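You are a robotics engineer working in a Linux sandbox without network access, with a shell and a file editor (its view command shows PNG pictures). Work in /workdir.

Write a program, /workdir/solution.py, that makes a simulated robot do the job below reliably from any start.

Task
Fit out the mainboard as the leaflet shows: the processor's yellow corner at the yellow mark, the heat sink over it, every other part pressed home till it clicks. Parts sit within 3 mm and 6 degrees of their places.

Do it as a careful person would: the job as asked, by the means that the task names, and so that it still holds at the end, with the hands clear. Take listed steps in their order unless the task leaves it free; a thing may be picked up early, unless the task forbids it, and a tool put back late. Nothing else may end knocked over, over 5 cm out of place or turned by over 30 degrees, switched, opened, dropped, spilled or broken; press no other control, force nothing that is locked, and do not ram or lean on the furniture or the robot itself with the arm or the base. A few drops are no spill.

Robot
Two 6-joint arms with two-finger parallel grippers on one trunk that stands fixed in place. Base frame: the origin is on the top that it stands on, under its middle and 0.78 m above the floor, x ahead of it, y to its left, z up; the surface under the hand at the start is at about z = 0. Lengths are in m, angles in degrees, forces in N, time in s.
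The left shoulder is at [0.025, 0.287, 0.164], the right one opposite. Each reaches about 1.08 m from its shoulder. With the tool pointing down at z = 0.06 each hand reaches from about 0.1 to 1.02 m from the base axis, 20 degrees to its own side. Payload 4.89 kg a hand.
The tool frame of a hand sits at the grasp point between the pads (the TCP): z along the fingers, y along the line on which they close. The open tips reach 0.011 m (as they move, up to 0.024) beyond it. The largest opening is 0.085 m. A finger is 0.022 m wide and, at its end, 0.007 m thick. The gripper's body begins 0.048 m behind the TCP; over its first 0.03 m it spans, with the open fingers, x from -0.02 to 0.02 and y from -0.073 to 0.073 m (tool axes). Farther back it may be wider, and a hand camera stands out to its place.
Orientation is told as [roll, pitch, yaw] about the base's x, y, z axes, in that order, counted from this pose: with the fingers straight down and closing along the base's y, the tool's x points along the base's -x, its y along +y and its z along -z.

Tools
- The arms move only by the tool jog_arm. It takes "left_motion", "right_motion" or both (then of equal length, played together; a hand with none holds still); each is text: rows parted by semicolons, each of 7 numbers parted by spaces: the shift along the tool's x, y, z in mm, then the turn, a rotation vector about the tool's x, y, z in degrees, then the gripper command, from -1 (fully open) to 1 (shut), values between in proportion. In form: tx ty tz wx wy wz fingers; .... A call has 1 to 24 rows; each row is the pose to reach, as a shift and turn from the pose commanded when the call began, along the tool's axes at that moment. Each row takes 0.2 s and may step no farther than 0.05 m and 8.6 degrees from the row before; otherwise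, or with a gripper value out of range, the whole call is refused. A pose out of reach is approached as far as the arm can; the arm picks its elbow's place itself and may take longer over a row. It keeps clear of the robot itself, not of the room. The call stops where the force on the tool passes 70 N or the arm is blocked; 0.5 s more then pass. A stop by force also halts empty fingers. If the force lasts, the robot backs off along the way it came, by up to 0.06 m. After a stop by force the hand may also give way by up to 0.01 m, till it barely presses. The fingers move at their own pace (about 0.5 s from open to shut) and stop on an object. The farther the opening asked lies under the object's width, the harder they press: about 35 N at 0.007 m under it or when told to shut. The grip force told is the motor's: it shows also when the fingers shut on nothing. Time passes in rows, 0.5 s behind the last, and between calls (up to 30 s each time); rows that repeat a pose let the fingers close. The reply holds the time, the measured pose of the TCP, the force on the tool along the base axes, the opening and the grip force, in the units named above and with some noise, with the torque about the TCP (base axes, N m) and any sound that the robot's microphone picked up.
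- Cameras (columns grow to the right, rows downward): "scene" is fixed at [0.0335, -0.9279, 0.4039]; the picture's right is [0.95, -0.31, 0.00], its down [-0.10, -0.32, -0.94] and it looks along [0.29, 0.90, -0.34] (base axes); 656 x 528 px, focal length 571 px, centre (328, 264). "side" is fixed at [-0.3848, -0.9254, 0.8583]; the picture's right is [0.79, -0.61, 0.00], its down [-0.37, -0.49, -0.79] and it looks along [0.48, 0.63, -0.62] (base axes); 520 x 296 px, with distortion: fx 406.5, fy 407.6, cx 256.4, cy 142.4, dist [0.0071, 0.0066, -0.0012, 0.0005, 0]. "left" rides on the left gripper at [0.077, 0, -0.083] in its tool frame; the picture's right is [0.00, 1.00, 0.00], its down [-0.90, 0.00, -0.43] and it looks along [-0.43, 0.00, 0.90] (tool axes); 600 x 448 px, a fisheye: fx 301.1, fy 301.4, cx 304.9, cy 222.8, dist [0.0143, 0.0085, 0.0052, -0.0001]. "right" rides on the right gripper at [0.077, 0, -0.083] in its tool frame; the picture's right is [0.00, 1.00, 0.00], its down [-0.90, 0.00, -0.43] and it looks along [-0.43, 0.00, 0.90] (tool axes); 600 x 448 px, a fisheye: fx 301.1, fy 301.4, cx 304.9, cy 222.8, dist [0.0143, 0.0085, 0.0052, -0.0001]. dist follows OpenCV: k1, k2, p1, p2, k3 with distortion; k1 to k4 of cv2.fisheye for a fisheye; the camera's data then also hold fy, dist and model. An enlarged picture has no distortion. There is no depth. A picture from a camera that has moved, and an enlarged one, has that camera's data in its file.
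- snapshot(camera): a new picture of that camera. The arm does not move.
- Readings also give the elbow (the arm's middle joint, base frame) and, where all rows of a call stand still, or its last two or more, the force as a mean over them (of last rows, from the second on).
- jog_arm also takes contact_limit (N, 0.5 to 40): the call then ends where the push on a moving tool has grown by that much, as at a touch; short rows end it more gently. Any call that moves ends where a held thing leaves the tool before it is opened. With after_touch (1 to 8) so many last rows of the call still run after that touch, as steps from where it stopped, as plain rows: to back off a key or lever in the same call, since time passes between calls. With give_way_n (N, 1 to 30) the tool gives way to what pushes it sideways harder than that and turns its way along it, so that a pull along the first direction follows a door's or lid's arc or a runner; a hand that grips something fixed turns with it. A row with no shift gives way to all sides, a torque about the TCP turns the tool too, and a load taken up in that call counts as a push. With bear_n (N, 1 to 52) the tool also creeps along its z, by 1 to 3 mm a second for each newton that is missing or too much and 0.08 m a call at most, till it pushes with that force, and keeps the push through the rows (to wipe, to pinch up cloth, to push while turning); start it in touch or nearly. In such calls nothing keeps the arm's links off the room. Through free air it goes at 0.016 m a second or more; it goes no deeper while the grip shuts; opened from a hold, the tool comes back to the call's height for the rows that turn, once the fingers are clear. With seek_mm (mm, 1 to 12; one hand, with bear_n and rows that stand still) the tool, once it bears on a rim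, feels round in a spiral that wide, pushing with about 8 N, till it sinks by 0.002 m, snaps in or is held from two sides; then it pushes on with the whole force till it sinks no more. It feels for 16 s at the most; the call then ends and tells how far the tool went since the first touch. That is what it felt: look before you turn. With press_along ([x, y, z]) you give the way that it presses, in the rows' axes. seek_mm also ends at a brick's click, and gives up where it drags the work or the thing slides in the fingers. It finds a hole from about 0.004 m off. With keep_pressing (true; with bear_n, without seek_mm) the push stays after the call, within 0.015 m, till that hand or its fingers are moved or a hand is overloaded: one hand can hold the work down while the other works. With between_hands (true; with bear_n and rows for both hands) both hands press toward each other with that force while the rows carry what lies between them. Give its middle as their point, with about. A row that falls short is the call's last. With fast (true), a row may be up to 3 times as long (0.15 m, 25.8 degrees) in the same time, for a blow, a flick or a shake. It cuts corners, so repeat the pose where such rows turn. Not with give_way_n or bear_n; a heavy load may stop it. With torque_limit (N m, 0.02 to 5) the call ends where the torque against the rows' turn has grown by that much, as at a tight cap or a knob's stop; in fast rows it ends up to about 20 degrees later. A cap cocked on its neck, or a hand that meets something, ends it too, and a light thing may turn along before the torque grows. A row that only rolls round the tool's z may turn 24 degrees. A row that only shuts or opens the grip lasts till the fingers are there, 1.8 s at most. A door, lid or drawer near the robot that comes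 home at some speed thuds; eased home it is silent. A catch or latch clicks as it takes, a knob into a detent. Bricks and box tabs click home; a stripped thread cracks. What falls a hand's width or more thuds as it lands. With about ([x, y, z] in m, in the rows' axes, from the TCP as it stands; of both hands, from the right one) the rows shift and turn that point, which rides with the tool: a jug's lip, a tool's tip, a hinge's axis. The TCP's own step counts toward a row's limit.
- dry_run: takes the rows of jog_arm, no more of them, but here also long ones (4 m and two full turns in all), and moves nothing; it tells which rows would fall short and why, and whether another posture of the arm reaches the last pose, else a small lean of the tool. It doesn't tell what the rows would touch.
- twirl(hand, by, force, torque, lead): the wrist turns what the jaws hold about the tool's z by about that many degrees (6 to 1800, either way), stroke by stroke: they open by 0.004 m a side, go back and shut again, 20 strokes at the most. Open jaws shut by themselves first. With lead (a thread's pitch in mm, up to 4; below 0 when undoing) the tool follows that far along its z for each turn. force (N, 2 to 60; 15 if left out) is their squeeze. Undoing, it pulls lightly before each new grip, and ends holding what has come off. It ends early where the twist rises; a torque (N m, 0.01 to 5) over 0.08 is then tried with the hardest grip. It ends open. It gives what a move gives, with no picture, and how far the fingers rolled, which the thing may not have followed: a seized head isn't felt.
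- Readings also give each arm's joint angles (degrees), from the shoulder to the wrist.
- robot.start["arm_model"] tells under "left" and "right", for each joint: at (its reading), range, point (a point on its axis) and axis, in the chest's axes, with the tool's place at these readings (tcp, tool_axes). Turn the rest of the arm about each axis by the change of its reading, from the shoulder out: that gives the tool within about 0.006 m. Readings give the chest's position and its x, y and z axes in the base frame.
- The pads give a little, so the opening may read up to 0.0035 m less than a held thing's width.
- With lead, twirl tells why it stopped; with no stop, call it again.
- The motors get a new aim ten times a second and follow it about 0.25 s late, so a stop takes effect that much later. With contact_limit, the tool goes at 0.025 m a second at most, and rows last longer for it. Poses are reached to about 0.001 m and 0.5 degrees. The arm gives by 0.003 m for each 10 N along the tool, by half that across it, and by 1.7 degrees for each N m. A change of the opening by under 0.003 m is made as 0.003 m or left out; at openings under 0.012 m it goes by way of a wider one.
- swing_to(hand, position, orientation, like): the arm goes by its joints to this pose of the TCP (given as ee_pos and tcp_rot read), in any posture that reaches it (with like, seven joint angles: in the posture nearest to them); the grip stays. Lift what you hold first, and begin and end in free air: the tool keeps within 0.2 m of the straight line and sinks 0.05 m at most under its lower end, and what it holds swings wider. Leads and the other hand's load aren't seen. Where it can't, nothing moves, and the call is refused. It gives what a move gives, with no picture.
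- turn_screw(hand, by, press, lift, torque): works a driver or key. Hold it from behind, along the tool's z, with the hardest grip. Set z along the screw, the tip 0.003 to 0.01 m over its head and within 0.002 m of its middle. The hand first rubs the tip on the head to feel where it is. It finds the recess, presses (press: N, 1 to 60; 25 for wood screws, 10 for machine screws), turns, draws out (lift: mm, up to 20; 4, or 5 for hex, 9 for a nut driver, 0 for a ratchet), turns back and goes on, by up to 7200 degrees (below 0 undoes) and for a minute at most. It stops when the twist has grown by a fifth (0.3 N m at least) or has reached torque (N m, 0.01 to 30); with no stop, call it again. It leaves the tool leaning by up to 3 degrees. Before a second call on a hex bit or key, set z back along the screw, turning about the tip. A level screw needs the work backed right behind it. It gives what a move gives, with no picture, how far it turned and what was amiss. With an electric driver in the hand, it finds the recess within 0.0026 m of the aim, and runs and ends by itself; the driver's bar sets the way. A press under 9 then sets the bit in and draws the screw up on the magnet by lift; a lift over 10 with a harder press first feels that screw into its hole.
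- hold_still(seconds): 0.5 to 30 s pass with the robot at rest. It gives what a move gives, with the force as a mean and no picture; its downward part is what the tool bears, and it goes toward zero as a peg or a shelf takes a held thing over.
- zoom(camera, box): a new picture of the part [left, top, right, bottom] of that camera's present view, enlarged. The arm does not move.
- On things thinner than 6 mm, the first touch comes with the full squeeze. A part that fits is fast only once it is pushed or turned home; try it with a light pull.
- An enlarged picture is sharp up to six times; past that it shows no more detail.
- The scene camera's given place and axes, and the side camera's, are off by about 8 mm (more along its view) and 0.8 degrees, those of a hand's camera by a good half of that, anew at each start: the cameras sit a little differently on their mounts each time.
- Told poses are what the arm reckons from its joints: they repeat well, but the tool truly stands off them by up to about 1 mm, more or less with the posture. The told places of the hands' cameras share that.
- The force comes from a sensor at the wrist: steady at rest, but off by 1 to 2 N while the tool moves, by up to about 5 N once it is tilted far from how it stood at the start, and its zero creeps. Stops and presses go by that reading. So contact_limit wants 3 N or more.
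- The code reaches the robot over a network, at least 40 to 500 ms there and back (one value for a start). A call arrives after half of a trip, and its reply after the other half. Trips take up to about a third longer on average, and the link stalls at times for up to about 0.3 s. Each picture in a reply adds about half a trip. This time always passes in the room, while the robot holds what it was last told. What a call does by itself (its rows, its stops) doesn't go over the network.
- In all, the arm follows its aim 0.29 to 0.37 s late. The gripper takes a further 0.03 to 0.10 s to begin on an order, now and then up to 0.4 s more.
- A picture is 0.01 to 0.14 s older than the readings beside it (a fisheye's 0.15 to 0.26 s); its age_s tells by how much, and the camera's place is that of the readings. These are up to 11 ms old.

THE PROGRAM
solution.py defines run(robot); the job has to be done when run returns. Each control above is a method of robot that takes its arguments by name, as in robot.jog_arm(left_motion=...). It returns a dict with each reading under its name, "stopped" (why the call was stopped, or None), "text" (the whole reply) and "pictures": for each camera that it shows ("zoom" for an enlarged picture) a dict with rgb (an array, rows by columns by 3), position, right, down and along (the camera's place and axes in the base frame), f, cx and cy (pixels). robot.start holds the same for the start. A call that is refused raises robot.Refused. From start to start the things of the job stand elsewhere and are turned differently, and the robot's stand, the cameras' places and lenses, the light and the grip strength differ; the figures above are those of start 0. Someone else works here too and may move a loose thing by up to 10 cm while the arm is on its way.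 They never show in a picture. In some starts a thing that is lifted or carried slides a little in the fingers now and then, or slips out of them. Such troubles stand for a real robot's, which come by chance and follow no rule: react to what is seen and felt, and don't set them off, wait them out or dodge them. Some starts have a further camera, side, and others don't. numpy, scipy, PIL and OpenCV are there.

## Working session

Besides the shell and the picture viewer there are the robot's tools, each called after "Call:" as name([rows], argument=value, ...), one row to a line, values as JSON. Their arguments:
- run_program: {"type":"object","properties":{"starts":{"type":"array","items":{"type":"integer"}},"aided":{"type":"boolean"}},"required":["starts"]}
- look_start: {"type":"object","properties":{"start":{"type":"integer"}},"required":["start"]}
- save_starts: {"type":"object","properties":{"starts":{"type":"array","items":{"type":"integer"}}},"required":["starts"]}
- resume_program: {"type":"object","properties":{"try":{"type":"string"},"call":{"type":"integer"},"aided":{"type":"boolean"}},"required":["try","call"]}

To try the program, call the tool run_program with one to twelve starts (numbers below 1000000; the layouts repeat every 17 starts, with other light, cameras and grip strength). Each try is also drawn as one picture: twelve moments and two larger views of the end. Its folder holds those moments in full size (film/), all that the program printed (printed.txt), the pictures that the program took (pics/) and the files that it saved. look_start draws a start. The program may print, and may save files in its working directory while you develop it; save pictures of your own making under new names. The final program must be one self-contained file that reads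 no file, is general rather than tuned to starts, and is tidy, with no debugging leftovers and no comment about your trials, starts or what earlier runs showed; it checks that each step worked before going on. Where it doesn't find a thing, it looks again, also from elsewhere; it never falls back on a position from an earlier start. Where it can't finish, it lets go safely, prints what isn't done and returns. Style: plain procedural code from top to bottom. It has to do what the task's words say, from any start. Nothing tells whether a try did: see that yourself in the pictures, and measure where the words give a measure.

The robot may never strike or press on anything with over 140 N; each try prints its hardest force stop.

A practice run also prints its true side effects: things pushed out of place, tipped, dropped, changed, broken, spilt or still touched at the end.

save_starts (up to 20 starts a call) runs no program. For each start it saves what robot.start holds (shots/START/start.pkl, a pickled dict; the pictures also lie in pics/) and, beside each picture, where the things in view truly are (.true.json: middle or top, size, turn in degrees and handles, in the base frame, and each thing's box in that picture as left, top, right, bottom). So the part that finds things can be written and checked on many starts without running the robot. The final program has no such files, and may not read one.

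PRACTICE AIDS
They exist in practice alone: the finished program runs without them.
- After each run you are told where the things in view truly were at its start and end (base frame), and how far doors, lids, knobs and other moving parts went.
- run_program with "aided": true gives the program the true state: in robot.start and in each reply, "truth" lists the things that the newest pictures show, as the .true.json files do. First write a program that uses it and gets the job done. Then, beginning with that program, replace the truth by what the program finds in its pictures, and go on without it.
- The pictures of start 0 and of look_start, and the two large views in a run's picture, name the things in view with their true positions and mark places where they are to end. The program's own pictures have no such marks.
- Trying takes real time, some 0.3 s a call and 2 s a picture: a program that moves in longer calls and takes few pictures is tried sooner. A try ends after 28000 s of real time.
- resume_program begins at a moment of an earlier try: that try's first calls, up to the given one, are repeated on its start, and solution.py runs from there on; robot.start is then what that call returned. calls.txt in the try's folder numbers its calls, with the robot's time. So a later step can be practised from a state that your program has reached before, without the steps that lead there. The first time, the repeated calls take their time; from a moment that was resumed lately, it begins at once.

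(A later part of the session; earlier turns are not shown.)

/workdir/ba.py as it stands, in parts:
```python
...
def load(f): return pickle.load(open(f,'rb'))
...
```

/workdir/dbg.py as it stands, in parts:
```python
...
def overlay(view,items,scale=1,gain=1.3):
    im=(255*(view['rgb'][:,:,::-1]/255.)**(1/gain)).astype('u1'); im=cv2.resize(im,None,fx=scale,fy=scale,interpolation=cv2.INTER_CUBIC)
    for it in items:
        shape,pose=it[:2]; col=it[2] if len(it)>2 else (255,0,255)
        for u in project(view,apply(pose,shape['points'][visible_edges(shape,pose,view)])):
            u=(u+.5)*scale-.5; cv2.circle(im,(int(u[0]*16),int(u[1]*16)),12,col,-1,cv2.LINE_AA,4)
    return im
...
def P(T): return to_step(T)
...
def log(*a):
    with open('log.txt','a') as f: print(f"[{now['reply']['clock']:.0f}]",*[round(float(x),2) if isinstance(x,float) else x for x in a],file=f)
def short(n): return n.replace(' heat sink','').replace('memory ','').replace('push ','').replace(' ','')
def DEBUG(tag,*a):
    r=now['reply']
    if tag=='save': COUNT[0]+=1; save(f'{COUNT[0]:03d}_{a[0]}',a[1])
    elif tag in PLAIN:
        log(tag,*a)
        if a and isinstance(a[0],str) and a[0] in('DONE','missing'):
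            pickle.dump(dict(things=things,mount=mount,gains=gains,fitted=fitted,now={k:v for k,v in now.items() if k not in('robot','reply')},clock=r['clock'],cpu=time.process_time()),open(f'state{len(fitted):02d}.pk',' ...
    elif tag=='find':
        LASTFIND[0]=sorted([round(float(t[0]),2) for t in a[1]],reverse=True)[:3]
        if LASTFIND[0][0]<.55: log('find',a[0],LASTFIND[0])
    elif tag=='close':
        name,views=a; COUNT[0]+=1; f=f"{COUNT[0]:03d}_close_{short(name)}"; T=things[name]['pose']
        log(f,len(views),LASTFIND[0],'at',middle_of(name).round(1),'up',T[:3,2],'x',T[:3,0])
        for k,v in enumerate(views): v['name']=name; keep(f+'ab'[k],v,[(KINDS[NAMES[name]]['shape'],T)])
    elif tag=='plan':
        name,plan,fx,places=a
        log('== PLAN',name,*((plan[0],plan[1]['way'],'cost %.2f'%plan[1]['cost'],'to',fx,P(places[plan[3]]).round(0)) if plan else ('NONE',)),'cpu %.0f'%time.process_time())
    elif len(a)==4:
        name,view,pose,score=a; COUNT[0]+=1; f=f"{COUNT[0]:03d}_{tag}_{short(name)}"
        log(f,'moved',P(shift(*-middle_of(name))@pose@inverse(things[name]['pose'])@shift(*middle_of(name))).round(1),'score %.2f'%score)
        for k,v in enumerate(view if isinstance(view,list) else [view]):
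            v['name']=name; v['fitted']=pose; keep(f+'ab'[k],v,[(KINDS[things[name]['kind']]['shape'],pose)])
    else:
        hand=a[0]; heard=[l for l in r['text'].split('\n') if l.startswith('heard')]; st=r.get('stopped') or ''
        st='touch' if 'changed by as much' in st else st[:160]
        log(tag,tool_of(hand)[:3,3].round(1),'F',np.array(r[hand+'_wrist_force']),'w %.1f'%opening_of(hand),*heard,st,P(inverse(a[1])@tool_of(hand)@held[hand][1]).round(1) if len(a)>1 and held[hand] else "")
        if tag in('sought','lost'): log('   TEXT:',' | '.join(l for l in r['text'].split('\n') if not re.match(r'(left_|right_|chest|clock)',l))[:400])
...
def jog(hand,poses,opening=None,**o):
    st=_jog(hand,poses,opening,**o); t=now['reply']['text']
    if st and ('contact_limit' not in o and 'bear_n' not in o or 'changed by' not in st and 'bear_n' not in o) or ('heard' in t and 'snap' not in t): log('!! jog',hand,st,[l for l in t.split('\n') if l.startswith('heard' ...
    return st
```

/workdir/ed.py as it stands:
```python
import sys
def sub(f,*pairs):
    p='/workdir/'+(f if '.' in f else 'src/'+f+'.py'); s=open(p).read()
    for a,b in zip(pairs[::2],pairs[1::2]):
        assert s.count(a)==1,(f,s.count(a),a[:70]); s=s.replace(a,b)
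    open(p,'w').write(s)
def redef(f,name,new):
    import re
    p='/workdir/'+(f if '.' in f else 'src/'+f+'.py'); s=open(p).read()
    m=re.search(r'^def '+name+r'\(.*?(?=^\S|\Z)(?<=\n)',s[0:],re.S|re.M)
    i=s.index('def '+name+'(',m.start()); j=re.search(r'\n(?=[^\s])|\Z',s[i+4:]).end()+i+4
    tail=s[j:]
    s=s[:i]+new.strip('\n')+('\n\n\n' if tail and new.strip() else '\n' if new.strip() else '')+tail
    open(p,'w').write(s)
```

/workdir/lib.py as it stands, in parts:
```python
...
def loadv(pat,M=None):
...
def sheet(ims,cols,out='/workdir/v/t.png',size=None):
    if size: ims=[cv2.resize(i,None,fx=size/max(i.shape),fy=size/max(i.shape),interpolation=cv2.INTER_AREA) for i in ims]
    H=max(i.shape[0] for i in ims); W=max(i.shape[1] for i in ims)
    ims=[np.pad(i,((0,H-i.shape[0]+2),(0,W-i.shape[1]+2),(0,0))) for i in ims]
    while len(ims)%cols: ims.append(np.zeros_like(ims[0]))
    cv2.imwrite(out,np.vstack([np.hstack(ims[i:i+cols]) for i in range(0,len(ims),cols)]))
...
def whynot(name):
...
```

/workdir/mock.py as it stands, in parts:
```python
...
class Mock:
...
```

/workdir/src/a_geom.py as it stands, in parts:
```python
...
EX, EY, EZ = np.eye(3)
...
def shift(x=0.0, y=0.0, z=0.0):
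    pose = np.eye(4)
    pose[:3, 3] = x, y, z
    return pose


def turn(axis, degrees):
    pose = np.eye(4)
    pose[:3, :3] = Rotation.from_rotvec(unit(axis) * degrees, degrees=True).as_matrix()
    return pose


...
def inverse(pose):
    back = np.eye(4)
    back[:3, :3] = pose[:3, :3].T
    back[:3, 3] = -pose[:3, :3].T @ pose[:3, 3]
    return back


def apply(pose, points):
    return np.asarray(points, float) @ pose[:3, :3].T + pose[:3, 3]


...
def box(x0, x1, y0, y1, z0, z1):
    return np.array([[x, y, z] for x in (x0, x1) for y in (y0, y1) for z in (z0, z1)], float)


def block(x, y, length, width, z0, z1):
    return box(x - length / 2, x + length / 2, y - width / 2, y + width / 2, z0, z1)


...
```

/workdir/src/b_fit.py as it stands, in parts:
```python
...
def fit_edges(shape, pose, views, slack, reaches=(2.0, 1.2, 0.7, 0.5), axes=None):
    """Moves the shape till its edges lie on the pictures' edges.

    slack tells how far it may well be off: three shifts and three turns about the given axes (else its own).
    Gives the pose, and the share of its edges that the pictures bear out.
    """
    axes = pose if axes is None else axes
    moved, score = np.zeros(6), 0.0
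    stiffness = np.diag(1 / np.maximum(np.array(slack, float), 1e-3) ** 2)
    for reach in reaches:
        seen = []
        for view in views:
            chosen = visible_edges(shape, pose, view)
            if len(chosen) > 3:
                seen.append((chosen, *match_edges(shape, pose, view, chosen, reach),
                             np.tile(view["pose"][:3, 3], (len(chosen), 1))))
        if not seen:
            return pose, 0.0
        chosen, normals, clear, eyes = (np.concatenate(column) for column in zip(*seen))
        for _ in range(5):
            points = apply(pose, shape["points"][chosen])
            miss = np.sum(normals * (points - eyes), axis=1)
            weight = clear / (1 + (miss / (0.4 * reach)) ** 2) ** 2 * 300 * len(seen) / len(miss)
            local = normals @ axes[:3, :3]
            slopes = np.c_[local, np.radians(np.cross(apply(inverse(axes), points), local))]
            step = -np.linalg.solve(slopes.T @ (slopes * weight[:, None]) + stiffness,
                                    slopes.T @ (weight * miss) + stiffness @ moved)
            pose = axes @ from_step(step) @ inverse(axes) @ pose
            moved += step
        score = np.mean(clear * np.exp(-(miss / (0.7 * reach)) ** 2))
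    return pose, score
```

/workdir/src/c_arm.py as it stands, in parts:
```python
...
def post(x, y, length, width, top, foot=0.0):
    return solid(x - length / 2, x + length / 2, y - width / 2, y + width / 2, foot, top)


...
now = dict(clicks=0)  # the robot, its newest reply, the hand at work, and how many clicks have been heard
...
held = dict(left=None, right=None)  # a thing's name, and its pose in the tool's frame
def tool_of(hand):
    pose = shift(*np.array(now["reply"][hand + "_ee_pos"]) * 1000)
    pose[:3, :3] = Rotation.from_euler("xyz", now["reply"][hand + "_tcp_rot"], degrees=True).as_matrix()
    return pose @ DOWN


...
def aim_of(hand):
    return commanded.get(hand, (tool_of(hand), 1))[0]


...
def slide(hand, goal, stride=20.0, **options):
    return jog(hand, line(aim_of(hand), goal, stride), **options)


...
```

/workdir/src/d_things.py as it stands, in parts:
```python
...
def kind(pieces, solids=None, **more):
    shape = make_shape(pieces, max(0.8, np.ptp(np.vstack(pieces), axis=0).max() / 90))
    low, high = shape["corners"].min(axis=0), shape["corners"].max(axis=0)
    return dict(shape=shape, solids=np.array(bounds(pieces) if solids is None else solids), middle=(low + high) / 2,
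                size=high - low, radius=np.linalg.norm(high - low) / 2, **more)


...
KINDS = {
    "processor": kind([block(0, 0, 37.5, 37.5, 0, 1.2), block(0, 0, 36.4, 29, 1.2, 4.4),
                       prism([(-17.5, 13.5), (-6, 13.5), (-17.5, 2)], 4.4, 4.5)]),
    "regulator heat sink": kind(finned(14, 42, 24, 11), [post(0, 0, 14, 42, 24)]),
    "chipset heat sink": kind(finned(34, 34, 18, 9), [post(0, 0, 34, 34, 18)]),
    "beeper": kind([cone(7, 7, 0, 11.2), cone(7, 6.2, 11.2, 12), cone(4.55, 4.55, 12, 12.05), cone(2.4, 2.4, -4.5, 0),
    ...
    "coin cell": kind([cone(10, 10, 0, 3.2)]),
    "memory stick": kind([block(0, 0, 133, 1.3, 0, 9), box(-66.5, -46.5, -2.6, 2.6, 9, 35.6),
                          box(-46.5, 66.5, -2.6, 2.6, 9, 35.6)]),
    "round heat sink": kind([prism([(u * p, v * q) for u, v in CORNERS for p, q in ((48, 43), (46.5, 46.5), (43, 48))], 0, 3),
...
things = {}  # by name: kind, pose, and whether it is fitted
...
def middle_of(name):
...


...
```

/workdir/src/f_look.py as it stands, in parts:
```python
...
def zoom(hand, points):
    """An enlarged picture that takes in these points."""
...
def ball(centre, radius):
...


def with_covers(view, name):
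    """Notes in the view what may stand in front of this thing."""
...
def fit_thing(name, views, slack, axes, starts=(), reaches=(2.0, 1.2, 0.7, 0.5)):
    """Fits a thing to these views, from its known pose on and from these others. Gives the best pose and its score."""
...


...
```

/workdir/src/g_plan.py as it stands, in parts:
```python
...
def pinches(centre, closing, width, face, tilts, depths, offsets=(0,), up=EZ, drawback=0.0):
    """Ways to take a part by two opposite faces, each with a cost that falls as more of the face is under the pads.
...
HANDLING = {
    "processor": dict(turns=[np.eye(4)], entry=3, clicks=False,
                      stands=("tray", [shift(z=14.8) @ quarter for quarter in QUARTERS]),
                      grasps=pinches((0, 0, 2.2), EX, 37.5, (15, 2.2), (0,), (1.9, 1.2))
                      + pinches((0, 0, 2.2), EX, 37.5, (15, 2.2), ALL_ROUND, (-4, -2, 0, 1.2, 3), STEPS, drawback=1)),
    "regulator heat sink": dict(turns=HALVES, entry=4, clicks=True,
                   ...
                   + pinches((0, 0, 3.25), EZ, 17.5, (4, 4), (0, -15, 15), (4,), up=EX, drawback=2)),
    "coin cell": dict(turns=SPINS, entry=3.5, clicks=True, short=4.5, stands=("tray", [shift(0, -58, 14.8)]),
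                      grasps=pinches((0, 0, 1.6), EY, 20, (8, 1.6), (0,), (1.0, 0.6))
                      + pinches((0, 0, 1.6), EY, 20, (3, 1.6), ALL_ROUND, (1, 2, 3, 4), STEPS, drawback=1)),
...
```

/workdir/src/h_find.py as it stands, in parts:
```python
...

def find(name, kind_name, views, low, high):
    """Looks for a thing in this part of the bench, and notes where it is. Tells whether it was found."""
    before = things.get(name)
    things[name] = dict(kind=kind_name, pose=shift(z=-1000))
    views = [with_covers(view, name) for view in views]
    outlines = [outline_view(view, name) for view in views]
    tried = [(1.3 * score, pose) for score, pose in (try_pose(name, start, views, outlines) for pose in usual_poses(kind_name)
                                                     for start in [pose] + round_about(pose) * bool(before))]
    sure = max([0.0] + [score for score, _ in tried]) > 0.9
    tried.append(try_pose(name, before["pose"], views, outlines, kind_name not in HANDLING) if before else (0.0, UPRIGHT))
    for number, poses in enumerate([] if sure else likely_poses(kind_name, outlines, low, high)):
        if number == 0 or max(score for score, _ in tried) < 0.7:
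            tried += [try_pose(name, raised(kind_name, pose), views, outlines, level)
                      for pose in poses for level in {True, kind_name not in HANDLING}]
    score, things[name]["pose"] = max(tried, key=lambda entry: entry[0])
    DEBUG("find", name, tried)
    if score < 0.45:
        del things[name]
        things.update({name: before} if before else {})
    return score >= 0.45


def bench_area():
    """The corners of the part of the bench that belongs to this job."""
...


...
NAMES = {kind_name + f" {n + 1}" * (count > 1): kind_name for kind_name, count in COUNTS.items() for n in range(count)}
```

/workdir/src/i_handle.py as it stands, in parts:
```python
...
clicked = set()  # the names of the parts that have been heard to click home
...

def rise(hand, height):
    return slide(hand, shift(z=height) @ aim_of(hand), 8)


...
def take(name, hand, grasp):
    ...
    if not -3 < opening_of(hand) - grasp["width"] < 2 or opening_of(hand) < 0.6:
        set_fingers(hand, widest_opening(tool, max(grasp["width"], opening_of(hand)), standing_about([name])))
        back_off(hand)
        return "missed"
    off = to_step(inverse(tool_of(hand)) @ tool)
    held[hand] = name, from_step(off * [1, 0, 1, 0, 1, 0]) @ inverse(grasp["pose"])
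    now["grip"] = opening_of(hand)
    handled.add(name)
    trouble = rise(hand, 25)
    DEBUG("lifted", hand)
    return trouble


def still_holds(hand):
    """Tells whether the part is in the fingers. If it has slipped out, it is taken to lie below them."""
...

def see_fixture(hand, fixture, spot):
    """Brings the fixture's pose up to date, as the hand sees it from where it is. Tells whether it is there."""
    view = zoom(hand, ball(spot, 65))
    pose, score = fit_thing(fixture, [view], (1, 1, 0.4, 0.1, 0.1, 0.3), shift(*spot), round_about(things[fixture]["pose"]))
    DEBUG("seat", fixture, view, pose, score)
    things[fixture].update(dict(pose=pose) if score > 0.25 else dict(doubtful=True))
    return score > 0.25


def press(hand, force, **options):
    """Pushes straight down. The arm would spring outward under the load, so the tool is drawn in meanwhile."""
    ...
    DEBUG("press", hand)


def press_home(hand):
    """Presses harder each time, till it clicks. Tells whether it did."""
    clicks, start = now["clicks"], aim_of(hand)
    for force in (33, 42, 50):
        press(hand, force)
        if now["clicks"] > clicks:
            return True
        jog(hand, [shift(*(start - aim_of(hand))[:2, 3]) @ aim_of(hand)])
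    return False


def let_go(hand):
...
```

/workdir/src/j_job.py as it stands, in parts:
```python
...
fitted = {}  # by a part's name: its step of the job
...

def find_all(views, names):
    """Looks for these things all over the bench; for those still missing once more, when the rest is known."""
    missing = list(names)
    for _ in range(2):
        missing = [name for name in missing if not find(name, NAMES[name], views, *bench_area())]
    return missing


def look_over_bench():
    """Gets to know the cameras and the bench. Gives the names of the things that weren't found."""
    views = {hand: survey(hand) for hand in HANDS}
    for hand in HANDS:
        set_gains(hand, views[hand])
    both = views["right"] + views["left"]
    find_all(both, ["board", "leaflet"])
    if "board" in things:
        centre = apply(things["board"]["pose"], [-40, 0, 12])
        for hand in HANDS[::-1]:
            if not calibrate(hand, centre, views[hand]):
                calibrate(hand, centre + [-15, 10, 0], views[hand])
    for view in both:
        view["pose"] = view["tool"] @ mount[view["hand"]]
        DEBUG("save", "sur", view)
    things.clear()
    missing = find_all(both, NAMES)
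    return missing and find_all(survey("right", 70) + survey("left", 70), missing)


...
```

```bash
cd /workdir; python3 - <<'EOF'
from ed import *
sub('b_fit','''        chosen, normals, clear, eyes = (np.concatenate(column) for column in zip(*seen))
''','''        chosen, normals, clear, eyes = (np.concatenate(column) for column in zip(*seen))
        way = np.abs(shape["along"][chosen]).argmax(axis=1)
        say = 1 / (np.bincount(way)[way] + 0.15 * len(way))
        say = clear * say / say.sum()
''','''            weight = clear / (1 + (miss / (0.4 * reach)) ** 2) ** 2 * 300 * len(seen) / len(miss)''',
'''            weight = say / (1 + (miss / (0.4 * reach)) ** 2) ** 2 * 300 * len(seen)''',
'''        score = np.mean(clear * np.exp(-(miss / (0.7 * reach)) ** 2))''','''        score = say @ np.exp(-(miss / (0.7 * reach)) ** 2)''',
'''    Gives the pose, and the share of its edges that the pictures bear out.''','''    Gives the pose, and the share of its edges that the pictures bear out; those of a rare direction count for more.''')
sub('d_things','''    "memory stick": kind([block(0, 0, 133, 1.3, 0, 9), box(-66.5, -46.5, -2.6, 2.6, 9, 35.6),
                          box(-46.5, 66.5, -2.6, 2.6, 9, 35.6)]),''','''    "memory stick": kind([block(0, 0, 133, 1.3, 0, 9), box(-66.5, -46.3, -2.6, 2.6, 9, 35.6), box(-46.3, 66.5, -2.6, 2.6, 9, 35.6)]
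                         + [block(12 * n - 35.7, 0, 2.1, 4, 35.6, 35.7) for n in range(8)],
                         [post(0, 0, 133, 1.3, 9), post(0, 0, 133, 5.2, 35.6, 9)]),''')
EOF
cat > q2.py <<'EOF'
exec(open('lib.py').read())
pat=sys.argv[1]; ims=[]
for v in loadv(pat):
    things.clear(); things.update(v['things']); held.update(v['held']); name=v['name']; tool=v['tool']; before=things[name]['pose']
    pads=tool@shift(z=15)
    starts = [shift(z=-down) @ pads @ shift(aside) @ turn(EY, swing) @ inverse(pads) @ before
              for down, aside in ((0, 0), (3, 0), (6, 0), (0, 2.5), (0, -2.5)) for swing in (0, 7, -7, 16, -16)[:3 if aside else 5]]
    sh=KINDS[things[name]['kind']]['shape']; with_covers(v,name)
    fits=[fit_edges(sh,s,[v],(0.5, 0.15, 0.7, 0.5, 2, 0.5),axes=pads) for s in starts]
    mv=lambda p:P(inverse(pads)@p@inverse(before)@pads)[[0,2,4]].round(1)
    k=int(np.argmax([s for _,s in fits]))
    print(v['file'][5:-5],'old',mv(v['fitted']),'plain',mv(fits[0][0]),'%.2f'%fits[0][1],*(('best',mv(fits[k][0]),'%.2f'%fits[k][1]) if fits[k][1]>fits[0][1]+.02 else ()))
    if fits[k][1]>fits[0][1]+.02: ims.append(overlay(v,[(sh,fits[0][0]),(sh,fits[k][0],(0,255,255))]))
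if ims: sheet(ims[:6],3)
EOF
python3 q2.py 'runs/01[456]_start*/*_hand_stick*.pkl'
```

```text
014_start1/091_hand_stick1 old [0.2 0.1 0.6] plain [-0.1 -0.2  0.2] 0.58
014_start1/096_hand_stick2 old [0.1 0.1 0.6] plain [-0.1 -0.2  0.3] 0.60
014_start1/101_hand_stick2 old [-0.1 -0.   0.2] plain [-0. -0. -0.] 0.53
014_start1/109_hand_stick4 old [0.  0.  0.1] plain [0.2 0.4 0.4] 0.55
014_start1/113_hand_stick3 old [ 0.  -0.   0.2] plain [-0.1 -0.3 -1. ] 0.52
014_start1/116_hand_stick3 old [0.1 0.1 0.7] plain [0.1 0.1 0.6] 0.35 best [-0.1 -0.2 -8.1] 0.42
014_start1/125_hand_stick3 old [ 0.  -0.1  0. ] plain [-0.  -0.1 -0. ] 0.50
014_start1/128_hand_stick3 old [-0.1 -0.3 -1.1] plain [-0.6 -0.8 -0.2] 0.64
014_start2/088_hand_stick1 old [0.1 0.  0.4] plain [-0.2 -0.4  0.2] 0.56
014_start2/093_hand_stick2 old [0.1 2.9 7.3] plain [-0.   0.1  1.9] 0.37 best [ 2.2 -0.6  0.8] 0.44
014_start2/099_hand_stick3 old [ 0.  -0.   0.2] plain [-0.1 -0.1  0.1] 0.54
014_start2/104_hand_stick4 old [ 0.  -0.1 -0.3] plain [ 0.4  0.5 -0.3] 0.54
016_start0/105_hand_stick1 old [0.1 0.1 0.7] plain [-0.  -0.2  0.3] 0.53
016_start0/110_hand_stick2 old [ 0.  -0.   0.7] plain [-0.5 -0.6  0.3] 0.49
016_start0/116_hand_stick3 old [0.  0.  1.3] plain [-0.  -0.1  0.4] 0.58
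016_start0/121_hand_stick4 old [0.2 0.2 0.7] plain [-0.1 -0.2  0.3] 0.48
016_start1/098_hand_stick1 old [2.7 0.1 8. ] plain [-0.3 -0.6  0.2] 0.49
016_start1/105_hand_stick2 old [0.1 0.1 0.5] plain [-0.1 -0.2  0.2] 0.60
016_start1/110_hand_stick3 old [-0.1 -0.1  0.6] plain [-0.2 -0.4  0. ] 0.59
016_start1/115_hand_stick4 old [0.  0.1 0.6] plain [-0.2 -0.3  0.4] 0.57
016_start7/092_hand_stick1 old [-0.1 -0.1  0.2] plain [-0.2 -0.4 -0.4] 0.50
016_start7/097_hand_stick2 old [-0.2 -0.1  0.4] plain [-0.3 -0.6  0.3] 0.56
016_start7/102_hand_stick3 old [-0.   0.1  0.5] plain [-0.2 -0.5  0.2] 0.59
016_start7/107_hand_stick4 old [0.2 0.2 0.5] plain [-0.1 -0.2  0.2] 0.54
```

View /workdir/v/t.png

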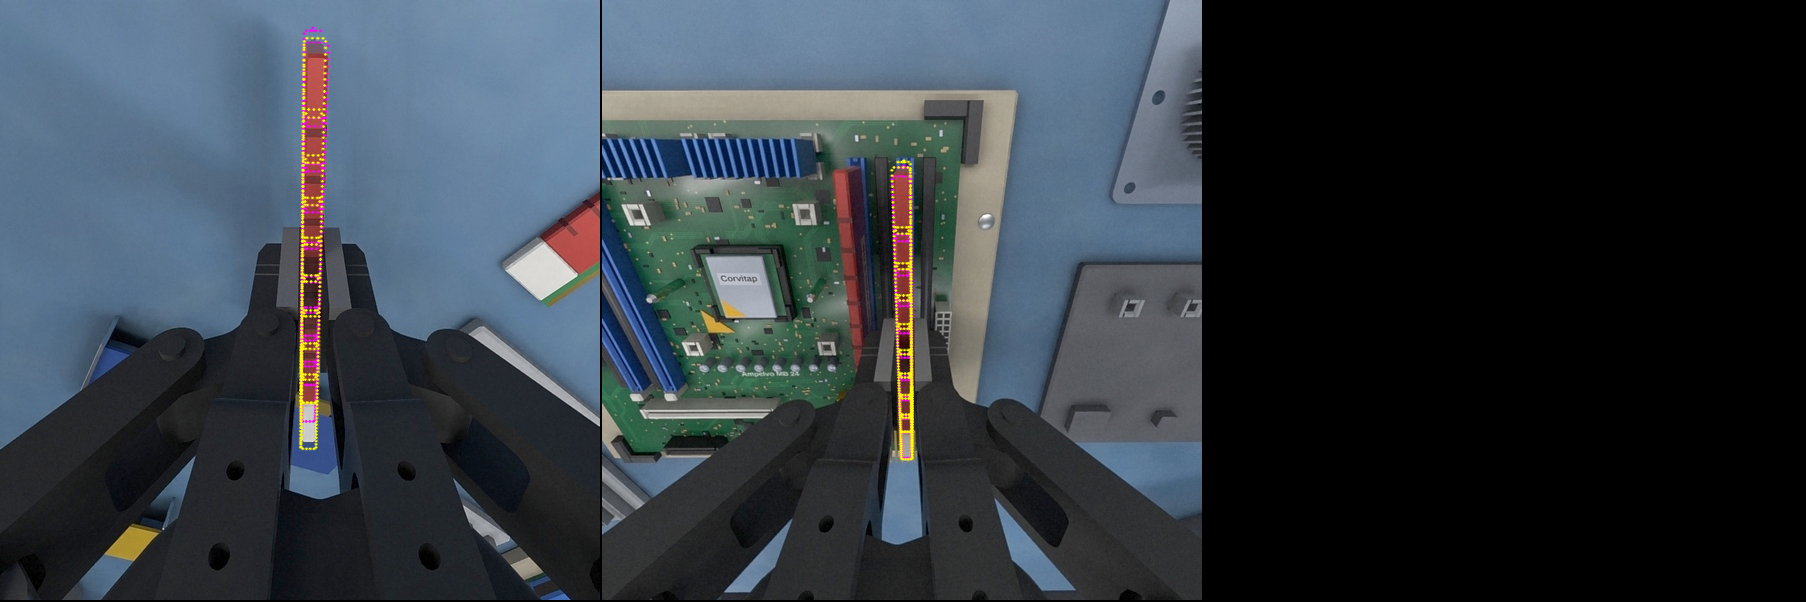

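```bash
cd /workdir; grep -A9 "093_hand_stick2" runs/014_start2/log.txt | cut -c1-150; grep -B3 -A8 "116_hand_stick3" runs/014_start1/log.txt | cut -c1-150
```

```text
[664] 093_hand_stick2 moved [ 1.8  0.2 -2.8  0.  -7.3 -0.4] score 0.52
[664] 094_seat_board moved [-0.2 -0.4 -0.1 -0.   0.   0. ] score 0.65
[668] touch [392.3 -88.7  68.4] F [-0.1  1.   0.6] w 5.3 touch [ 0.4 -0.2  5.1  0.1 -0.  -0.2]
[670] press [391.8 -88.7  66.9] F [-2.3  1.8  6.7] w 5.3  
[670] light [391.8 -88.7  66.9] F [-2.3  1.8  6.7] w 5.3  [ 0.2 -0.2  3.6  0.1 -0.4 -0.2]
[671] press [392.  -89.   58.6] F [-5.7  5.7 29.1] w 5.3 heard: snap  
[671] pressed [392.  -89.   58.6] F [-5.7  5.7 29.1] w 5.3 heard: snap  [-0.  -0.4 -4.7  0.2  0.1 -0.2]
[674] open [392.  -88.7  58.6] F [-0.5  0.1  0.5] w 10.1  
[681] 095_seated_stick2 moved [ 0.4  0.3  4.   1.4 -0.2  0.4] score 0.77
[681] note offset [ 0.31 -0.05 -0.84  1.61 -0.09  0.23]
[818] lifted [510.8 469.5  70.5] F [ 0.6 -0.7 -1. ] w 5.2  
[822] note putting back fell short
[827] note putting back fell short
[828] 116_hand_stick3 moved [ 0.2  0.1 -0.1  0.5 -0.6  0. ] score 0.48
[831] touch [511.  470.3  43.5] F [ 0.4 -0.4 -0.8] w 5.2  [ 0.2 -0.3 -2.3  0.2  0.1  0.1]
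[833] open [511.1 470.3  43.4] F [ 0.4 -0.3 -0.3] w 14.8  
[834] note TROUBLE memory stick 3 fell short
[841] 117_close_stick2 2 [0.66, 0.65, 0.65] at [ 390.1 -103.    18. ] up [0.02 0.91 0.42] x [ 1.   -0.01 -0.02]
[841] note no move memory stick 2
[851] 118_close_stick4 2 [1.1, 1.1, 1.1] at [608.4 362.6   2.6] up [-0.  1. -0.] x [ 1.  0. -0.]
[851] note no move memory stick 4
[859] 119_close_stick2 2 [0.67, 0.66, 0.66] at [416.4 -72.6  23.6] up [ 0. -1.  0.] x [-1. -0.  0.]
```

```bash
cd /workdir; python3 q2.py 'runs/01[456]_start*/*_hand_[!s]*.pkl' > v/q2.txt; wc -l v/q2.txt; awk '{gsub(/[][]/," "); big=0; for(i=3;i<=9;i++) if($i+0>1.5||$i+0<-1.5) big=1; if(big||/best/) print}' v/q2.txt | sed 's/  */ /g'
```

```text
156 v/q2.txt
014_start0/063_hand_regulator2 old -0.1 -0.3 -0.2 plain -0.1 -0.3 -0.3 0.62 best -2.5 -0.1 6.9 0.64
014_start0/079_hand_beeper old 0.3 0.3 0.7 plain -0.1 -0.1 0.4 0.62 best -0.1 -0.1 15.7 0.65
014_start2/117_hand_pin1 old -0.2 -0.2 -0.1 plain -0.2 -0.2 -0.1 0.64 best -2.2 2.2 -0.2 0.67
014_start8/087_hand_beeper old 0. 0.1 -0.1 plain -0.2 -0.3 -0.3 0.36 best -2.5 -0. 0. 0.66
014_start8/092_hand_coincell old -0.4 -0.4 0.3 plain -0.4 -0.3 0.3 0.60 best -0.5 2.5 -8.5 0.63
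016_start0/066_hand_regulator2 old 0.1 0.3 -0.1 plain 0.1 0.3 -0.2 0.65 best -0.1 -0. -6.8 0.68
016_start0/095_hand_coincell old -0. 0.1 0.1 plain -0. 0.1 0.1 0.70 best -2.1 2.2 0.3 0.79
016_start0/099_hand_coincell old -0.2 -0.1 -0.2 plain -0.2 -0.1 -0.3 0.64 best -1.4 5.9 -15.9 0.68
016_start0/131_hand_pin1 old -0.2 -0.1 -0.1 plain -0.2 -0.1 -0.1 0.57 best -2.1 2.2 -0.2 0.64
016_start0/151_hand_pin4 old -0.4 -0.5 -0.5 plain -0.4 -0.5 -0.6 0.69 best -1.9 0.9 -0.3 0.74
016_start1/092_hand_coincell old -0.1 0. 0. plain -0.1 0. -0. 0.66 best -1.3 6. -15.7 0.71
016_start1/125_hand_pin1 old -2.8 1.3 -0.4 plain -0.6 -0.8 -0.8 0.48 best -2.8 1.4 -0.5 0.67
016_start1/134_hand_pin2 old -1.9 2.6 -0.2 plain 0.1 0.2 -0.1 0.54 best -1.9 2.6 -0.1 0.62
016_start1/148_hand_pin4 old -2.5 -0. 0. plain -0. 0. 0.6 0.30 best -2.5 -0. 0.1 0.73
016_start1/151_hand_pin4 old 0. 0.2 -0.1 plain 0. 0.2 -0.1 0.59 best -1.9 2.6 0. 0.65
016_start4/025_hand_processor old 0.1 3.2 16.2 plain 0.1 0.1 -0.2 0.23 best 0.1 3.1 16.2 0.39
016_start4/030_hand_regulator2 old -0.1 -0.1 -0.4 plain -0.1 -0.1 -0.5 0.38 best -5.2 2.9 6.7 0.42
016_start4/031_hand_regulator2 old -0. -0. -0.1 plain -0. -0. -0.1 0.38 best -5.2 3. 7.1 0.42
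016_start4/032_hand_regulator2 old -0. -0. -0.1 plain -0. -0. -0.1 0.39 best -5.2 3. 7.2 0.42
016_start4/033_hand_regulator2 old 0. 0. -0. plain -0. 0. -0. 0.39 best -5.2 3. 7.2 0.42
016_start4/034_hand_regulator2 old -0. 0. -0.1 plain -0. 0. -0.1 0.39 best -2.7 1.4 6.5 0.42
016_start4/035_hand_regulator2 old 1.2 2.4 -7.8 plain -0. 0. -0.1 0.39 best 1.2 2.4 -8. 0.44
016_start4/038_hand_regulator2 old -5.4 2.7 15. plain 0.3 0.4 1.4 0.37 best -5.4 2.7 15. 0.45
016_start4/041_hand_regulator2 old -5.1 3.1 16. plain 0.1 0.2 -0.7 0.23 best -5.1 3.1 16. 0.39
016_start4/051_hand_regulator1 old 2.3 -0.1 -0.4 plain -0.2 -0.2 0.5 0.24 best 2.3 -0.1 -0.4 0.34
016_start4/054_hand_regulator1 old -0. 3. 1.7 plain -0.1 -0.1 -0. 0.29 best -0. 3. 1.5 0.41
016_start4/067_hand_regulator2 old 2.7 0.1 7. plain 0. 0.1 0. 0.22 best 2.7 0.1 7. 0.42
016_start4/077_hand_regulator2 old -0.1 5.8 -7.4 plain 0. 0.1 0.2 0.29 best -0.1 5.8 -7.4 0.39
016_start7/086_hand_coincell old -0.2 -0.1 -0.4 plain -0.2 -0.1 -0.4 0.63 best -1.4 5.9 -15.8 0.71
016_start7/117_hand_pin1 old -0.3 -0.5 0. plain -0.3 -0.4 0. 0.70 best -1.9 1. 0.5 0.76
016_start7/129_hand_pin2 old -0.2 -0.2 -0.1 plain -0.2 -0.2 -0.2 0.58 best -2.1 2.2 -0.2 0.62
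016_start7/141_hand_pin4 old -0.2 -0.1 -0.1 plain -0.2 -0.1 -0.1 0.54 best -2. 2.3 -0. 0.62
```

```bash
cd /workdir; python3 -c "
import json,glob
d=json.load(open(glob.glob('shots/1/pics/*right*.true.json')[0])); print(d.keys()); print(d['things'][:3]); print([t['name'] for t in d['things']])"; grep -B6 -A7 "148_hand_pin4\|125_hand_pin1" runs/016_start1/log.txt | grep -v disagr| cut -c1-140; grep -B5 -A7 "087_hand_beeper" runs/014_start8/log.txt | cut -c1-140
```

```text
dict_keys(['time_s', 'things'])
[{'name': 'processor', 'centre': [0.28, -0.222, 0.017], 'size': [0.038, 0.038, 0.004], 'yaw': -90.0, 'tilt': 0, 'foot_top_z': [0.015, 0.02], 'box': [211, -92, 260, -55]}, {'name': 'round heat sink', 'centre': [0.48, -0.25, 0.018], 'size': [0.096, 0.096, 0.035], 'yaw': -84.0, 'tilt': 0, 'foot_top_z': [0.0, 0.035], 'box': [161, 57, 267, 157]}, {'name': 'chipset heat sink', 'centre': [0.149, -0.237, 0.009], 'size': [0.034, 0.034, 0.018], 'yaw': 21.0, 'tilt': 0, 'foot_top_z': [0.0, 0.018]}]
['processor', 'round heat sink', 'chipset heat sink', 'regulator heat sink', 'regulator heat sink', 'coin cell', 'beeper', 'red memory stick', 'red memory stick', 'red memory stick', 'red memory stick', 'push pin', 'push pin', 'push pin', 'push pin', 'processor fan']
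[1050] 123_close_pin1 2 [1.15, 1.15, 1.06] at [197.  -70.1   7. ] up [ 0.17  0.98 -0.  ] x [-0. -0. -1.]
[1050] == PLAN push pin 1 right (1, 60, 0) cost 2.50 to tray [100.   4.  17.   0.   0. -60.] cpu 203
[1058] 124_pre_pin1 moved [-0.1  0.  -0.1 -0.   0.   0.1] score 0.60
[1061] down [199.2 -54.5  28.5] F [ 0.6  1.2 -0.2] w 28.4  
[1063] shut [199.1 -54.4  28.6] F [0.5 1.4 0.3] w 13.3  
[1064] lifted [199.6 -54.6  53.5] F [0.4 1.4 0.2] w 13.3  
[1070] 125_hand_pin1 moved [ 0.2 -0.2 -3.1 -0.4 -0.2 -0. ] score 0.67
[1070] 126_seat_tray moved [ 0.3 -0.3 -0.  -0.  -0.   0. ] score 0.46
[1073] touch [ 390.8 -236.5   41.7] F [-1.2  0.  -0.2] w 13.3  [-0.2  0.4 -2.1  0.2 -0.3  0.1]
[1074] open [ 390.8 -236.5   41.6] F [-1.1 -0.6  0.2] w 22.9  
[1083] 127_close_pin1 2 [1.31, 1.31, 1.31] at [ 380.4 -218.7   24.9] up [-0.  0.  1.] x [0.96 0.28 0.  ]
[1083] == PLAN push pin 1 right (1, 0, 1) cost 2.16 to round heat sink [  40.   40.    3.   -0.   -0. -135.] cpu 205
[1086] 128_pre_pin1 moved [ 0.2  0.  -0.  -0.   0.   0. ] score 0.64
[1088] down [ 374.7 -222.8   52. ] F [0.7 1.  0.5] w 28.1  
--
[1283] 146_close_pin4 2 [1.03, 1.03, 1.03] at [531.5  75.4   7. ] up [-0.96  0.28 -0.  ] x [ 0. -0. -1.]
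[1283] == PLAN push pin 4 left (1, -90, 1) cost 1.86 to None [ 568.  220.    7. -127.    0.  127.] cpu 237
[1288] 147_pre_pin4 moved [-0.1  0.  -0.1 -0.  -0.  -0.1] score 0.72
[1291] down [521.6  77.2  28.7] F [ 0.3 -1.1 -0.3] w 28.4  
[1292] shut [521.5  77.1  28.6] F [ 0.  -0.9  0.2] w 13.3  
[1293] lifted [521.6  77.1  54.1] F [ 0.  -0.3 -0.9] w 13.3  
[1296] 148_hand_pin4 moved [ 2.5 -0.  -0.  -0.   0.  -0.1] score 0.75
[1300] touch [547.7 220.1  26.4] F [-0.2 -1.2  0.7] w 13.3  [ 2.2 -0.1 -0.3  0.2  0.3 -0.2]
[1302] open [547.7 220.1  26.4] F [-0.2 -0.9  0.3] w 22.9  
[1308] 149_close_pin4 2 [1.02, 1.02, 1.02] at [558.2 220.    7. ] up [-1.    0.01  0.  ] x [-0. -0. -1.]
[1308] == PLAN push pin 4 left (1, 60, 0) cost 2.50 to tray [100. -32.  17.   0.   0.  45.] cpu 239
[1314] 150_pre_pin4 moved [-0.   0.1 -0.  -0.  -0.1  0.1] score 0.68
[1317] down [542.4 219.9  28.4] F [-0.8 -1.9 -0.8] w 28.4  
[1318] shut [542.3 219.8  28.6] F [-1.2 -1.6  0.4] w 13.3  
[801] == PLAN beeper left (1, 0, 0) cost 2.33 to board [-91. -46.  19.  -0.  -0. -90.] cpu 143
[818] 086_pre_beeper moved [0.3 0.2 0.  0.  0.  0. ] score 0.36
[821] down [ 329.3 -364.7   40.7] F [ 0.4  0.1 -0.1] w 28.5  
[822] shut [ 329.3 -364.8   40.6] F [ 0.3  0.  -0.1] w 13.7  
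[824] lifted [ 329.2 -364.5   66.1] F [ 0.3  0.2 -0.5] w 13.7  
[827] 087_hand_beeper moved [ 0.  -0.  -0.1 -0.1  0.  -0. ] score 0.32
[827] 088_seat_board moved [ 0.3 -0.3 -0.  -0.   0.   0.1] score 0.67
[831] touch [254.7 -46.7  51.1] F [ 0.7 -0.3  0.8] w 13.7 touch [-0.1 -0.5  6.  -0.  -0.3 -0.1]
[833] press [254.7 -46.7  51.1] F [-1.1  1.6  8. ] w 13.7  
[833] light [254.7 -46.7  51.1] F [-1.1  1.6  8. ] w 13.7  [-0.1 -0.5  6.  -0.  -0.3 -0.1]
[843] !! jog left stopped in row 5 (left hand): it sank and bears again, or is held from two sides; the commanded pose is now the measured o
[843] press [252.9 -43.9  47.1] F [ 2.3 -0.1  1. ] w 13.7 stopped in row 5 (left hand): it sank and bears again, or is held from two sides; 
[843] sought [252.9 -43.9  47.1] F [ 2.3 -0.1  1. ] w 13.7 stopped in row 5 (left hand): it sank and bears again, or is held from two sides;
```

```bash
cd /workdir; cat > q3.py <<'EOF'
exec(open('lib.py').read()); exec(open('mock.py').read())
s=sys.argv[1]; st=pickle.load(open(sorted(glob.glob(f'runs/016_start{s}/state*.pk'))[-1],'rb'))
things.update(st['things']); fitted.update(st['fitted']); m=Mock(pickle.load(open(f'shots/{s}/start.pkl','rb'))); now.update(robot=m,reply=m.start,hand='right')
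for n in things:
    if 'pin' in n and n not in fitted: whynot(n)
EOF
python3 q3.py 0; python3 q3.py 7; grep -v disagrees runs/016_start0/log.txt | tail -7 | cut -c1-150;  grep -v disagrees runs/016_start7/log.txt | tail -7 | cut -c1-150
```

```text
push pin 3 [ 210. -436.    7.] up [-1. -0.  0.] z [-0.56  0.83  0.  ] lowest 0.0 {}
    right [(-0.2, 4, (1, -120, 1), 13), (-0.2, 4, (1, -120, 0), 13), (-0.2, 4, (1, 120, 1), 1)] ways ok []
    left [(2.3, 7, (1, -90, 1), 12), (2.3, 7, (1, -90, 1), 12), (2.3, 7, (1, -90, 1), 12)] ways ok [-90, -75, -15, 0, 15, 75, 90]
push pin 3 [ 217. -436.    7.] up [-1. -0.  0.] z [-0.47  0.88  0.  ] lowest 0.0 {}
    right [(-0.2, 5, (1, -120, 1), 13), (-0.2, 5, (1, 120, 0), 1), (-0.3, -1, (1, 120, 1), 1)] ways ok []
    left [(3.0, 9, (1, -90, 1), 12), (3.0, 9, (1, -90, 1), 12), (3.0, 9, (1, -90, 1), 12)] ways ok [-90, -75, -15, 0, 15, 75, 90]
[1566] note TROUBLE push pin 3 no way there
[1590] 163_close_pin3 2 [1.03, 1.02, 0.95] at [ 210.1 -436.2    7. ] up [-0.55  0.83 -0.  ] x [ 0. -0. -1.]
[1590] note no move push pin 3
[1595] 164_close_pin3 2 [1.04, 1.03, 1.03] at [ 209.9 -436.2    7. ] up [-0.56  0.83 -0.  ] x [ 0. -0. -1.]
[1595] note no move push pin 3
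[1600] 165_close_pin3 2 [0.99, 0.99, 0.99] at [ 210.3 -435.7    7. ] up [-0.56  0.83 -0.  ] x [ 0. -0. -1.]
[1600] note no move push pin 3
[2331] note TROUBLE push pin 3 no way there
[2377] 150_close_pin3 2 [1.01, 1.0, 1.0] at [ 217.4 -436.4    7. ] up [-0.47  0.88  0.  ] x [ 0.  0. -1.]
[2377] note no move push pin 3
[2386] 151_close_pin3 2 [1.05, 1.05, 1.05] at [ 217.5 -436.1    7. ] up [-0.47  0.88 -0.  ] x [ 0. -0. -1.]
[2386] note no move push pin 3
[2395] 152_close_pin3 2 [1.05, 1.05, 1.04] at [ 217.6 -436.3    7. ] up [-0.46  0.89 -0.  ] x [-0. -0. -1.]
[2395] note no move push pin 3
```

```bash
cd /workdir; grep -m1 -A14 "PLAN processor" runs/015_start3/log.txt | cut -c1-150; echo; grep -m1 -A14 "PLAN processor" runs/016_start3/log.txt | cut -c1-250; echo; grep -m1 -A12 "PLAN coin" runs/014_start0/log.txt | cut -c1-200; grep -A22 -m1 "PLAN coin" runs/016_start0/log.txt | grep -v disagr | cut -c1-150
```

```text
[200] == PLAN processor left (0, 0, 0) cost 1.81 to board [ 0.  0. 17.  0.  0.  0.] cpu 129
[216] 047_pre_processor moved [ 1.4 -0.1 -0.  -0.1  0.  -0.1] score 0.76
[220] down [ 281.2 -272.1   37.5] F [-1.   0.6  0.1] w 51.1  
[222] shut [ 280.5 -272.3   37.7] F [-1.   0.6  0.2] w 37.4  
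[223] lifted [ 280.4 -272.2   62.2] F [-0.5  0.3 -0.2] w 37.4  
[226] !! jog left stopped in row 10 (left hand): the held thing left the tool; the commanded pose is now the measured one [] [384. -68.  69.] []
[226] lost [384.5 -68.3  69.4] F [-0.5  0.8  0.1] w 0.0 stopped in row 10 (left hand): the held thing left the tool; the commanded pose is now the measured one 
[226]    TEXT: left joints allow a turn about the tool's z of: [120.0, -220.0] | stopped in row 10 (left hand): the held thing left the tool; the commanded pose is now the measured one
[226] note put failed stopped in row 10 (left hand): the held thing left the tool; the commanded pose is now the measured one
[226] note TROUBLE processor stopped in row 10 (left hand): the held thing left the tool; the commanded pose is now the measured one
[231] 048_close_processor 2 [0.55, 0.53, 0.52] at [397.4 -53.7  18.4] up [-0.01  0.    1.  ] x [-1.   -0.   -0.01]
[231] note searching processor 0
[250] 049_close_processor 2 [0.66, 0.65, 0.62] at [391.4 -91.8  35.9] up [-0.45 -0.04  0.89] x [-0.9   0.01 -0.45]
[250] note searching processor 1
[259] find processor [0.54, 0.54, 0.52]

[580] == PLAN coin cell left (1, 0, 1) cost 2.76 to board [-129.  -26.   17.   -0.   -0. -150.] cpu 135
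[595] 087_pre_coincell moved [ 0.6 -0.3 -0.  -0.   0.1 -0. ] score 0.78
[597] down [ 290.2 -273.3   39. ] F [-0.5  0.   0.3] w 34.3  
[598] shut [ 290.  -273.3   39.4] F [-0.2  0.   1.1] w 20.0  
[600] lifted [ 289.8 -273.2   63.8] F [ 0.1 -0.5  0.3] w 20.0  
[602] !! jog left stopped in row 3 (left hand): the held thing left the tool; the commanded pose is now the measured one [] [ 282. -191.   71.]
[602] lost [ 282.5 -191.    70.6] F [-0.6 -1.1  0.8] w 0.0 stopped in row 3 (left hand): the held thing left the tool; the commanded pose is now the measured one 
[602]    TEXT: left joints allow a turn about the tool's z of: [240.0, -100.0] | stopped in row 3 (left hand): the held thing left the tool; the commanded pose is now the measured one
[602] note TROUBLE coin cell stopped in row 3 (left hand): the held thing left the tool; the commanded pose is now the measured one
[620] find coin cell [0.0, 0.0]
[620] 088_close_coincell 2 [0.0, 0.0] at [ 281.7 -191.3   12. ] up [0. 0. 1.] x [-0.97 -0.24  0.  ]
[620] note searching coin cell 0
[636] 089_close_coincell 2 [1.07, 1.06, 0.86] at [ 285.3 -260.3   13.8] up [-0.16  0.41  0.9 ] x [-0.99 -0.07 -0.15]
[646] == PLAN coin cell left (1, 0, 0) cost 2.76 to board [-129.  -26.   17.    0.    0.  -75.] cpu 176
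[669] !! jog left fell short [] [ 291. -274.   91.] []
[669] note TROUBLE coin cell fell short
[687] 090_close_coincell 2 [1.6, 1.6, 1.6] at [ 288.9 -272.2   16.5] up [-0.  0.  1.] x [0.99 0.15 0.  ]
[687] == PLAN coin cell left (1, 0, 0) cost 2.76 to board [-129.  -26.   17.    0.    0.  -75.] cpu 179
[703] 091_pre_coincell moved [ 0.2 -0.  -0.   0.   0.   0. ] score 0.85
[706] down [ 289.3 -273.2   39.8] F [ 0.3 -0.5  1.1] w 33.7  
[707] shut [ 289.4 -273.3   41.6] F [0.7 0.6 4.8] w 0.0  
[710] note TROUBLE coin cell missedgrep: runs/015_start3/log.txt: No such file or directory
```

```bash
cd /workdir; python3 - <<'EOF'
from ed import *
sub('h_find','''def find(name, kind_name, views, low, high):''','''def find(name, kind_name, views, low, high, least=0.45):''',
'''    if score < 0.45:
        del''','''    if score < least:
        del''','''    return score >= 0.45''','''    return score >= least''')
sub('j_job','''def find_all(views, names):''','''def find_all(views, names, least=0.45):''',
'''find(name, NAMES[name], views, *bench_area())]''','''find(name, NAMES[name], views, *bench_area(), least)]''',
'''    find_all(both, ["board", "leaflet"])''','''    find_all(both, ["board", "leaflet"], 0.2)''')
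sub('g_plan','''clicks=True, short=4.5, stands=("tray", [shift(0, -58, 14.8)]),
                      grasps=pinches((0, 0, 1.6), EY, 20, (8, 1.6), (0,), (1.0, 0.6))''','''clicks=True, short=5.5, stands=("tray", [shift(0, -58, 14.8)]),
                      grasps=pinches((0, 0, 1.6), EY, 20, (8, 1.6), (0,), (2.2,))
                      + pinches((0, 0, 1.6), EY, 20, (8, 1.6), (0,), (1.0, 0.6), drawback=0.5)''')
redef('i_handle','see_fixture','''
def see_fixture(hand, fixture, spot):
    """Brings the fixture's pose up to date, as the hand sees it from where it is. Tells whether it is there."""
    view = zoom(hand, ball(spot, 75))
    pose, score = fit_thing(fixture, [view], (0.7, 0.7, 0.4, 0.1, 0.1, 0.2), shift(*spot), reaches=(1.5, 1.0, 0.7, 0.5))
    DEBUG("seat", fixture, view, pose, score)
    things[fixture].update(dict(pose=pose) if score > 0.25 else dict(doubtful=True))
    return score > 0.25
''')
redef('i_handle','press_home','''
def press_home(hand, travel_left):
    """Presses harder each time, till it clicks or the tool has sunk farther than the part can. Tells whether it clicked."""
    clicks, start = now["clicks"], aim_of(hand)
    for force in (33, 42, 50):
        press(hand, force)
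        if now["clicks"] > clicks or (start - tool_of(hand))[2, 3] > travel_left + 1.5:
            break
        jog(hand, [shift(*(start - aim_of(hand))[:2, 3]) @ aim_of(hand)])
    return now["clicks"] > clicks
''')
sub('i_handle','''        press_home(hand)
        DEBUG("pressed"''','''        press_home(hand, proud)
        DEBUG("pressed"''','''                press_home(hand)
            back_off''','''                press_home(hand, HANDLING[things[name]["kind"]]["entry"])
            back_off''',
'''    trouble = rise(hand, 25)
    DEBUG("lifted", hand)
    return trouble''','''    trouble = rise(hand, 25, contact_limit=8)
    DEBUG("lifted", hand)
    if trouble and still_holds(hand) and (tool_of(hand) - tool)[2, 3] < 6:
        jog(hand, [tool])
        let_go(hand)
        return "sits fast"
    return trouble''','''def rise(hand, height):
    return slide(hand, shift(z=height) @ aim_of(hand), 8)''','''def rise(hand, height, **options):
    return slide(hand, shift(z=height) @ aim_of(hand), 8, **options)''')
sub('dbg.py','''        log(f,len(views),LASTFIND[0],'at',middle_of(name).round(1),'up',T[:3,2],'x',T[:3,0])''','''        log(f,len(views),LASTFIND[0],'at',middle_of(name).round(1),'up',T[:3,2],'x',T[:3,0],*err(name,T))''',
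"""'score %.2f'%score)""","""'score %.2f'%score,*err(name,pose),*(('before',*err(name,things[name]['pose'])) if tag=='hand' and err(name,pose) else ()))""",
'''def DEBUG(tag,*a):''','''TRUE={'memory stick':'red memory stick','fan':'processor fan','blue card':'video adapter','yellow card':'network adapter'}
def err(name,T):
    k=NAMES[name]; m=apply(T,KINDS[k]['middle']); tr=now['reply'].get('truth') or []
    if isinstance(tr,dict): tr=tr.get('things',[])
    c=sorted([t for t in tr if t['name']==TRUE.get(k,k)],key=lambda t:np.linalg.norm(np.array(t['centre'])*1000-m))
    return ('TRUE-', (np.array(c[0]['centre'])*1000-m).round(1),'tilt',c[0].get('tilt')) if c else ()
def DEBUG(tag,*a):''')
EOF
grep -n "press_home" src/*.py
```

```text
src/i_handle.py:107:def press_home(hand, travel_left):
src/i_handle.py:166:        press_home(hand, proud)
src/i_handle.py:223:                press_home(hand, HANDLING[things[name]["kind"]]["entry"])
```

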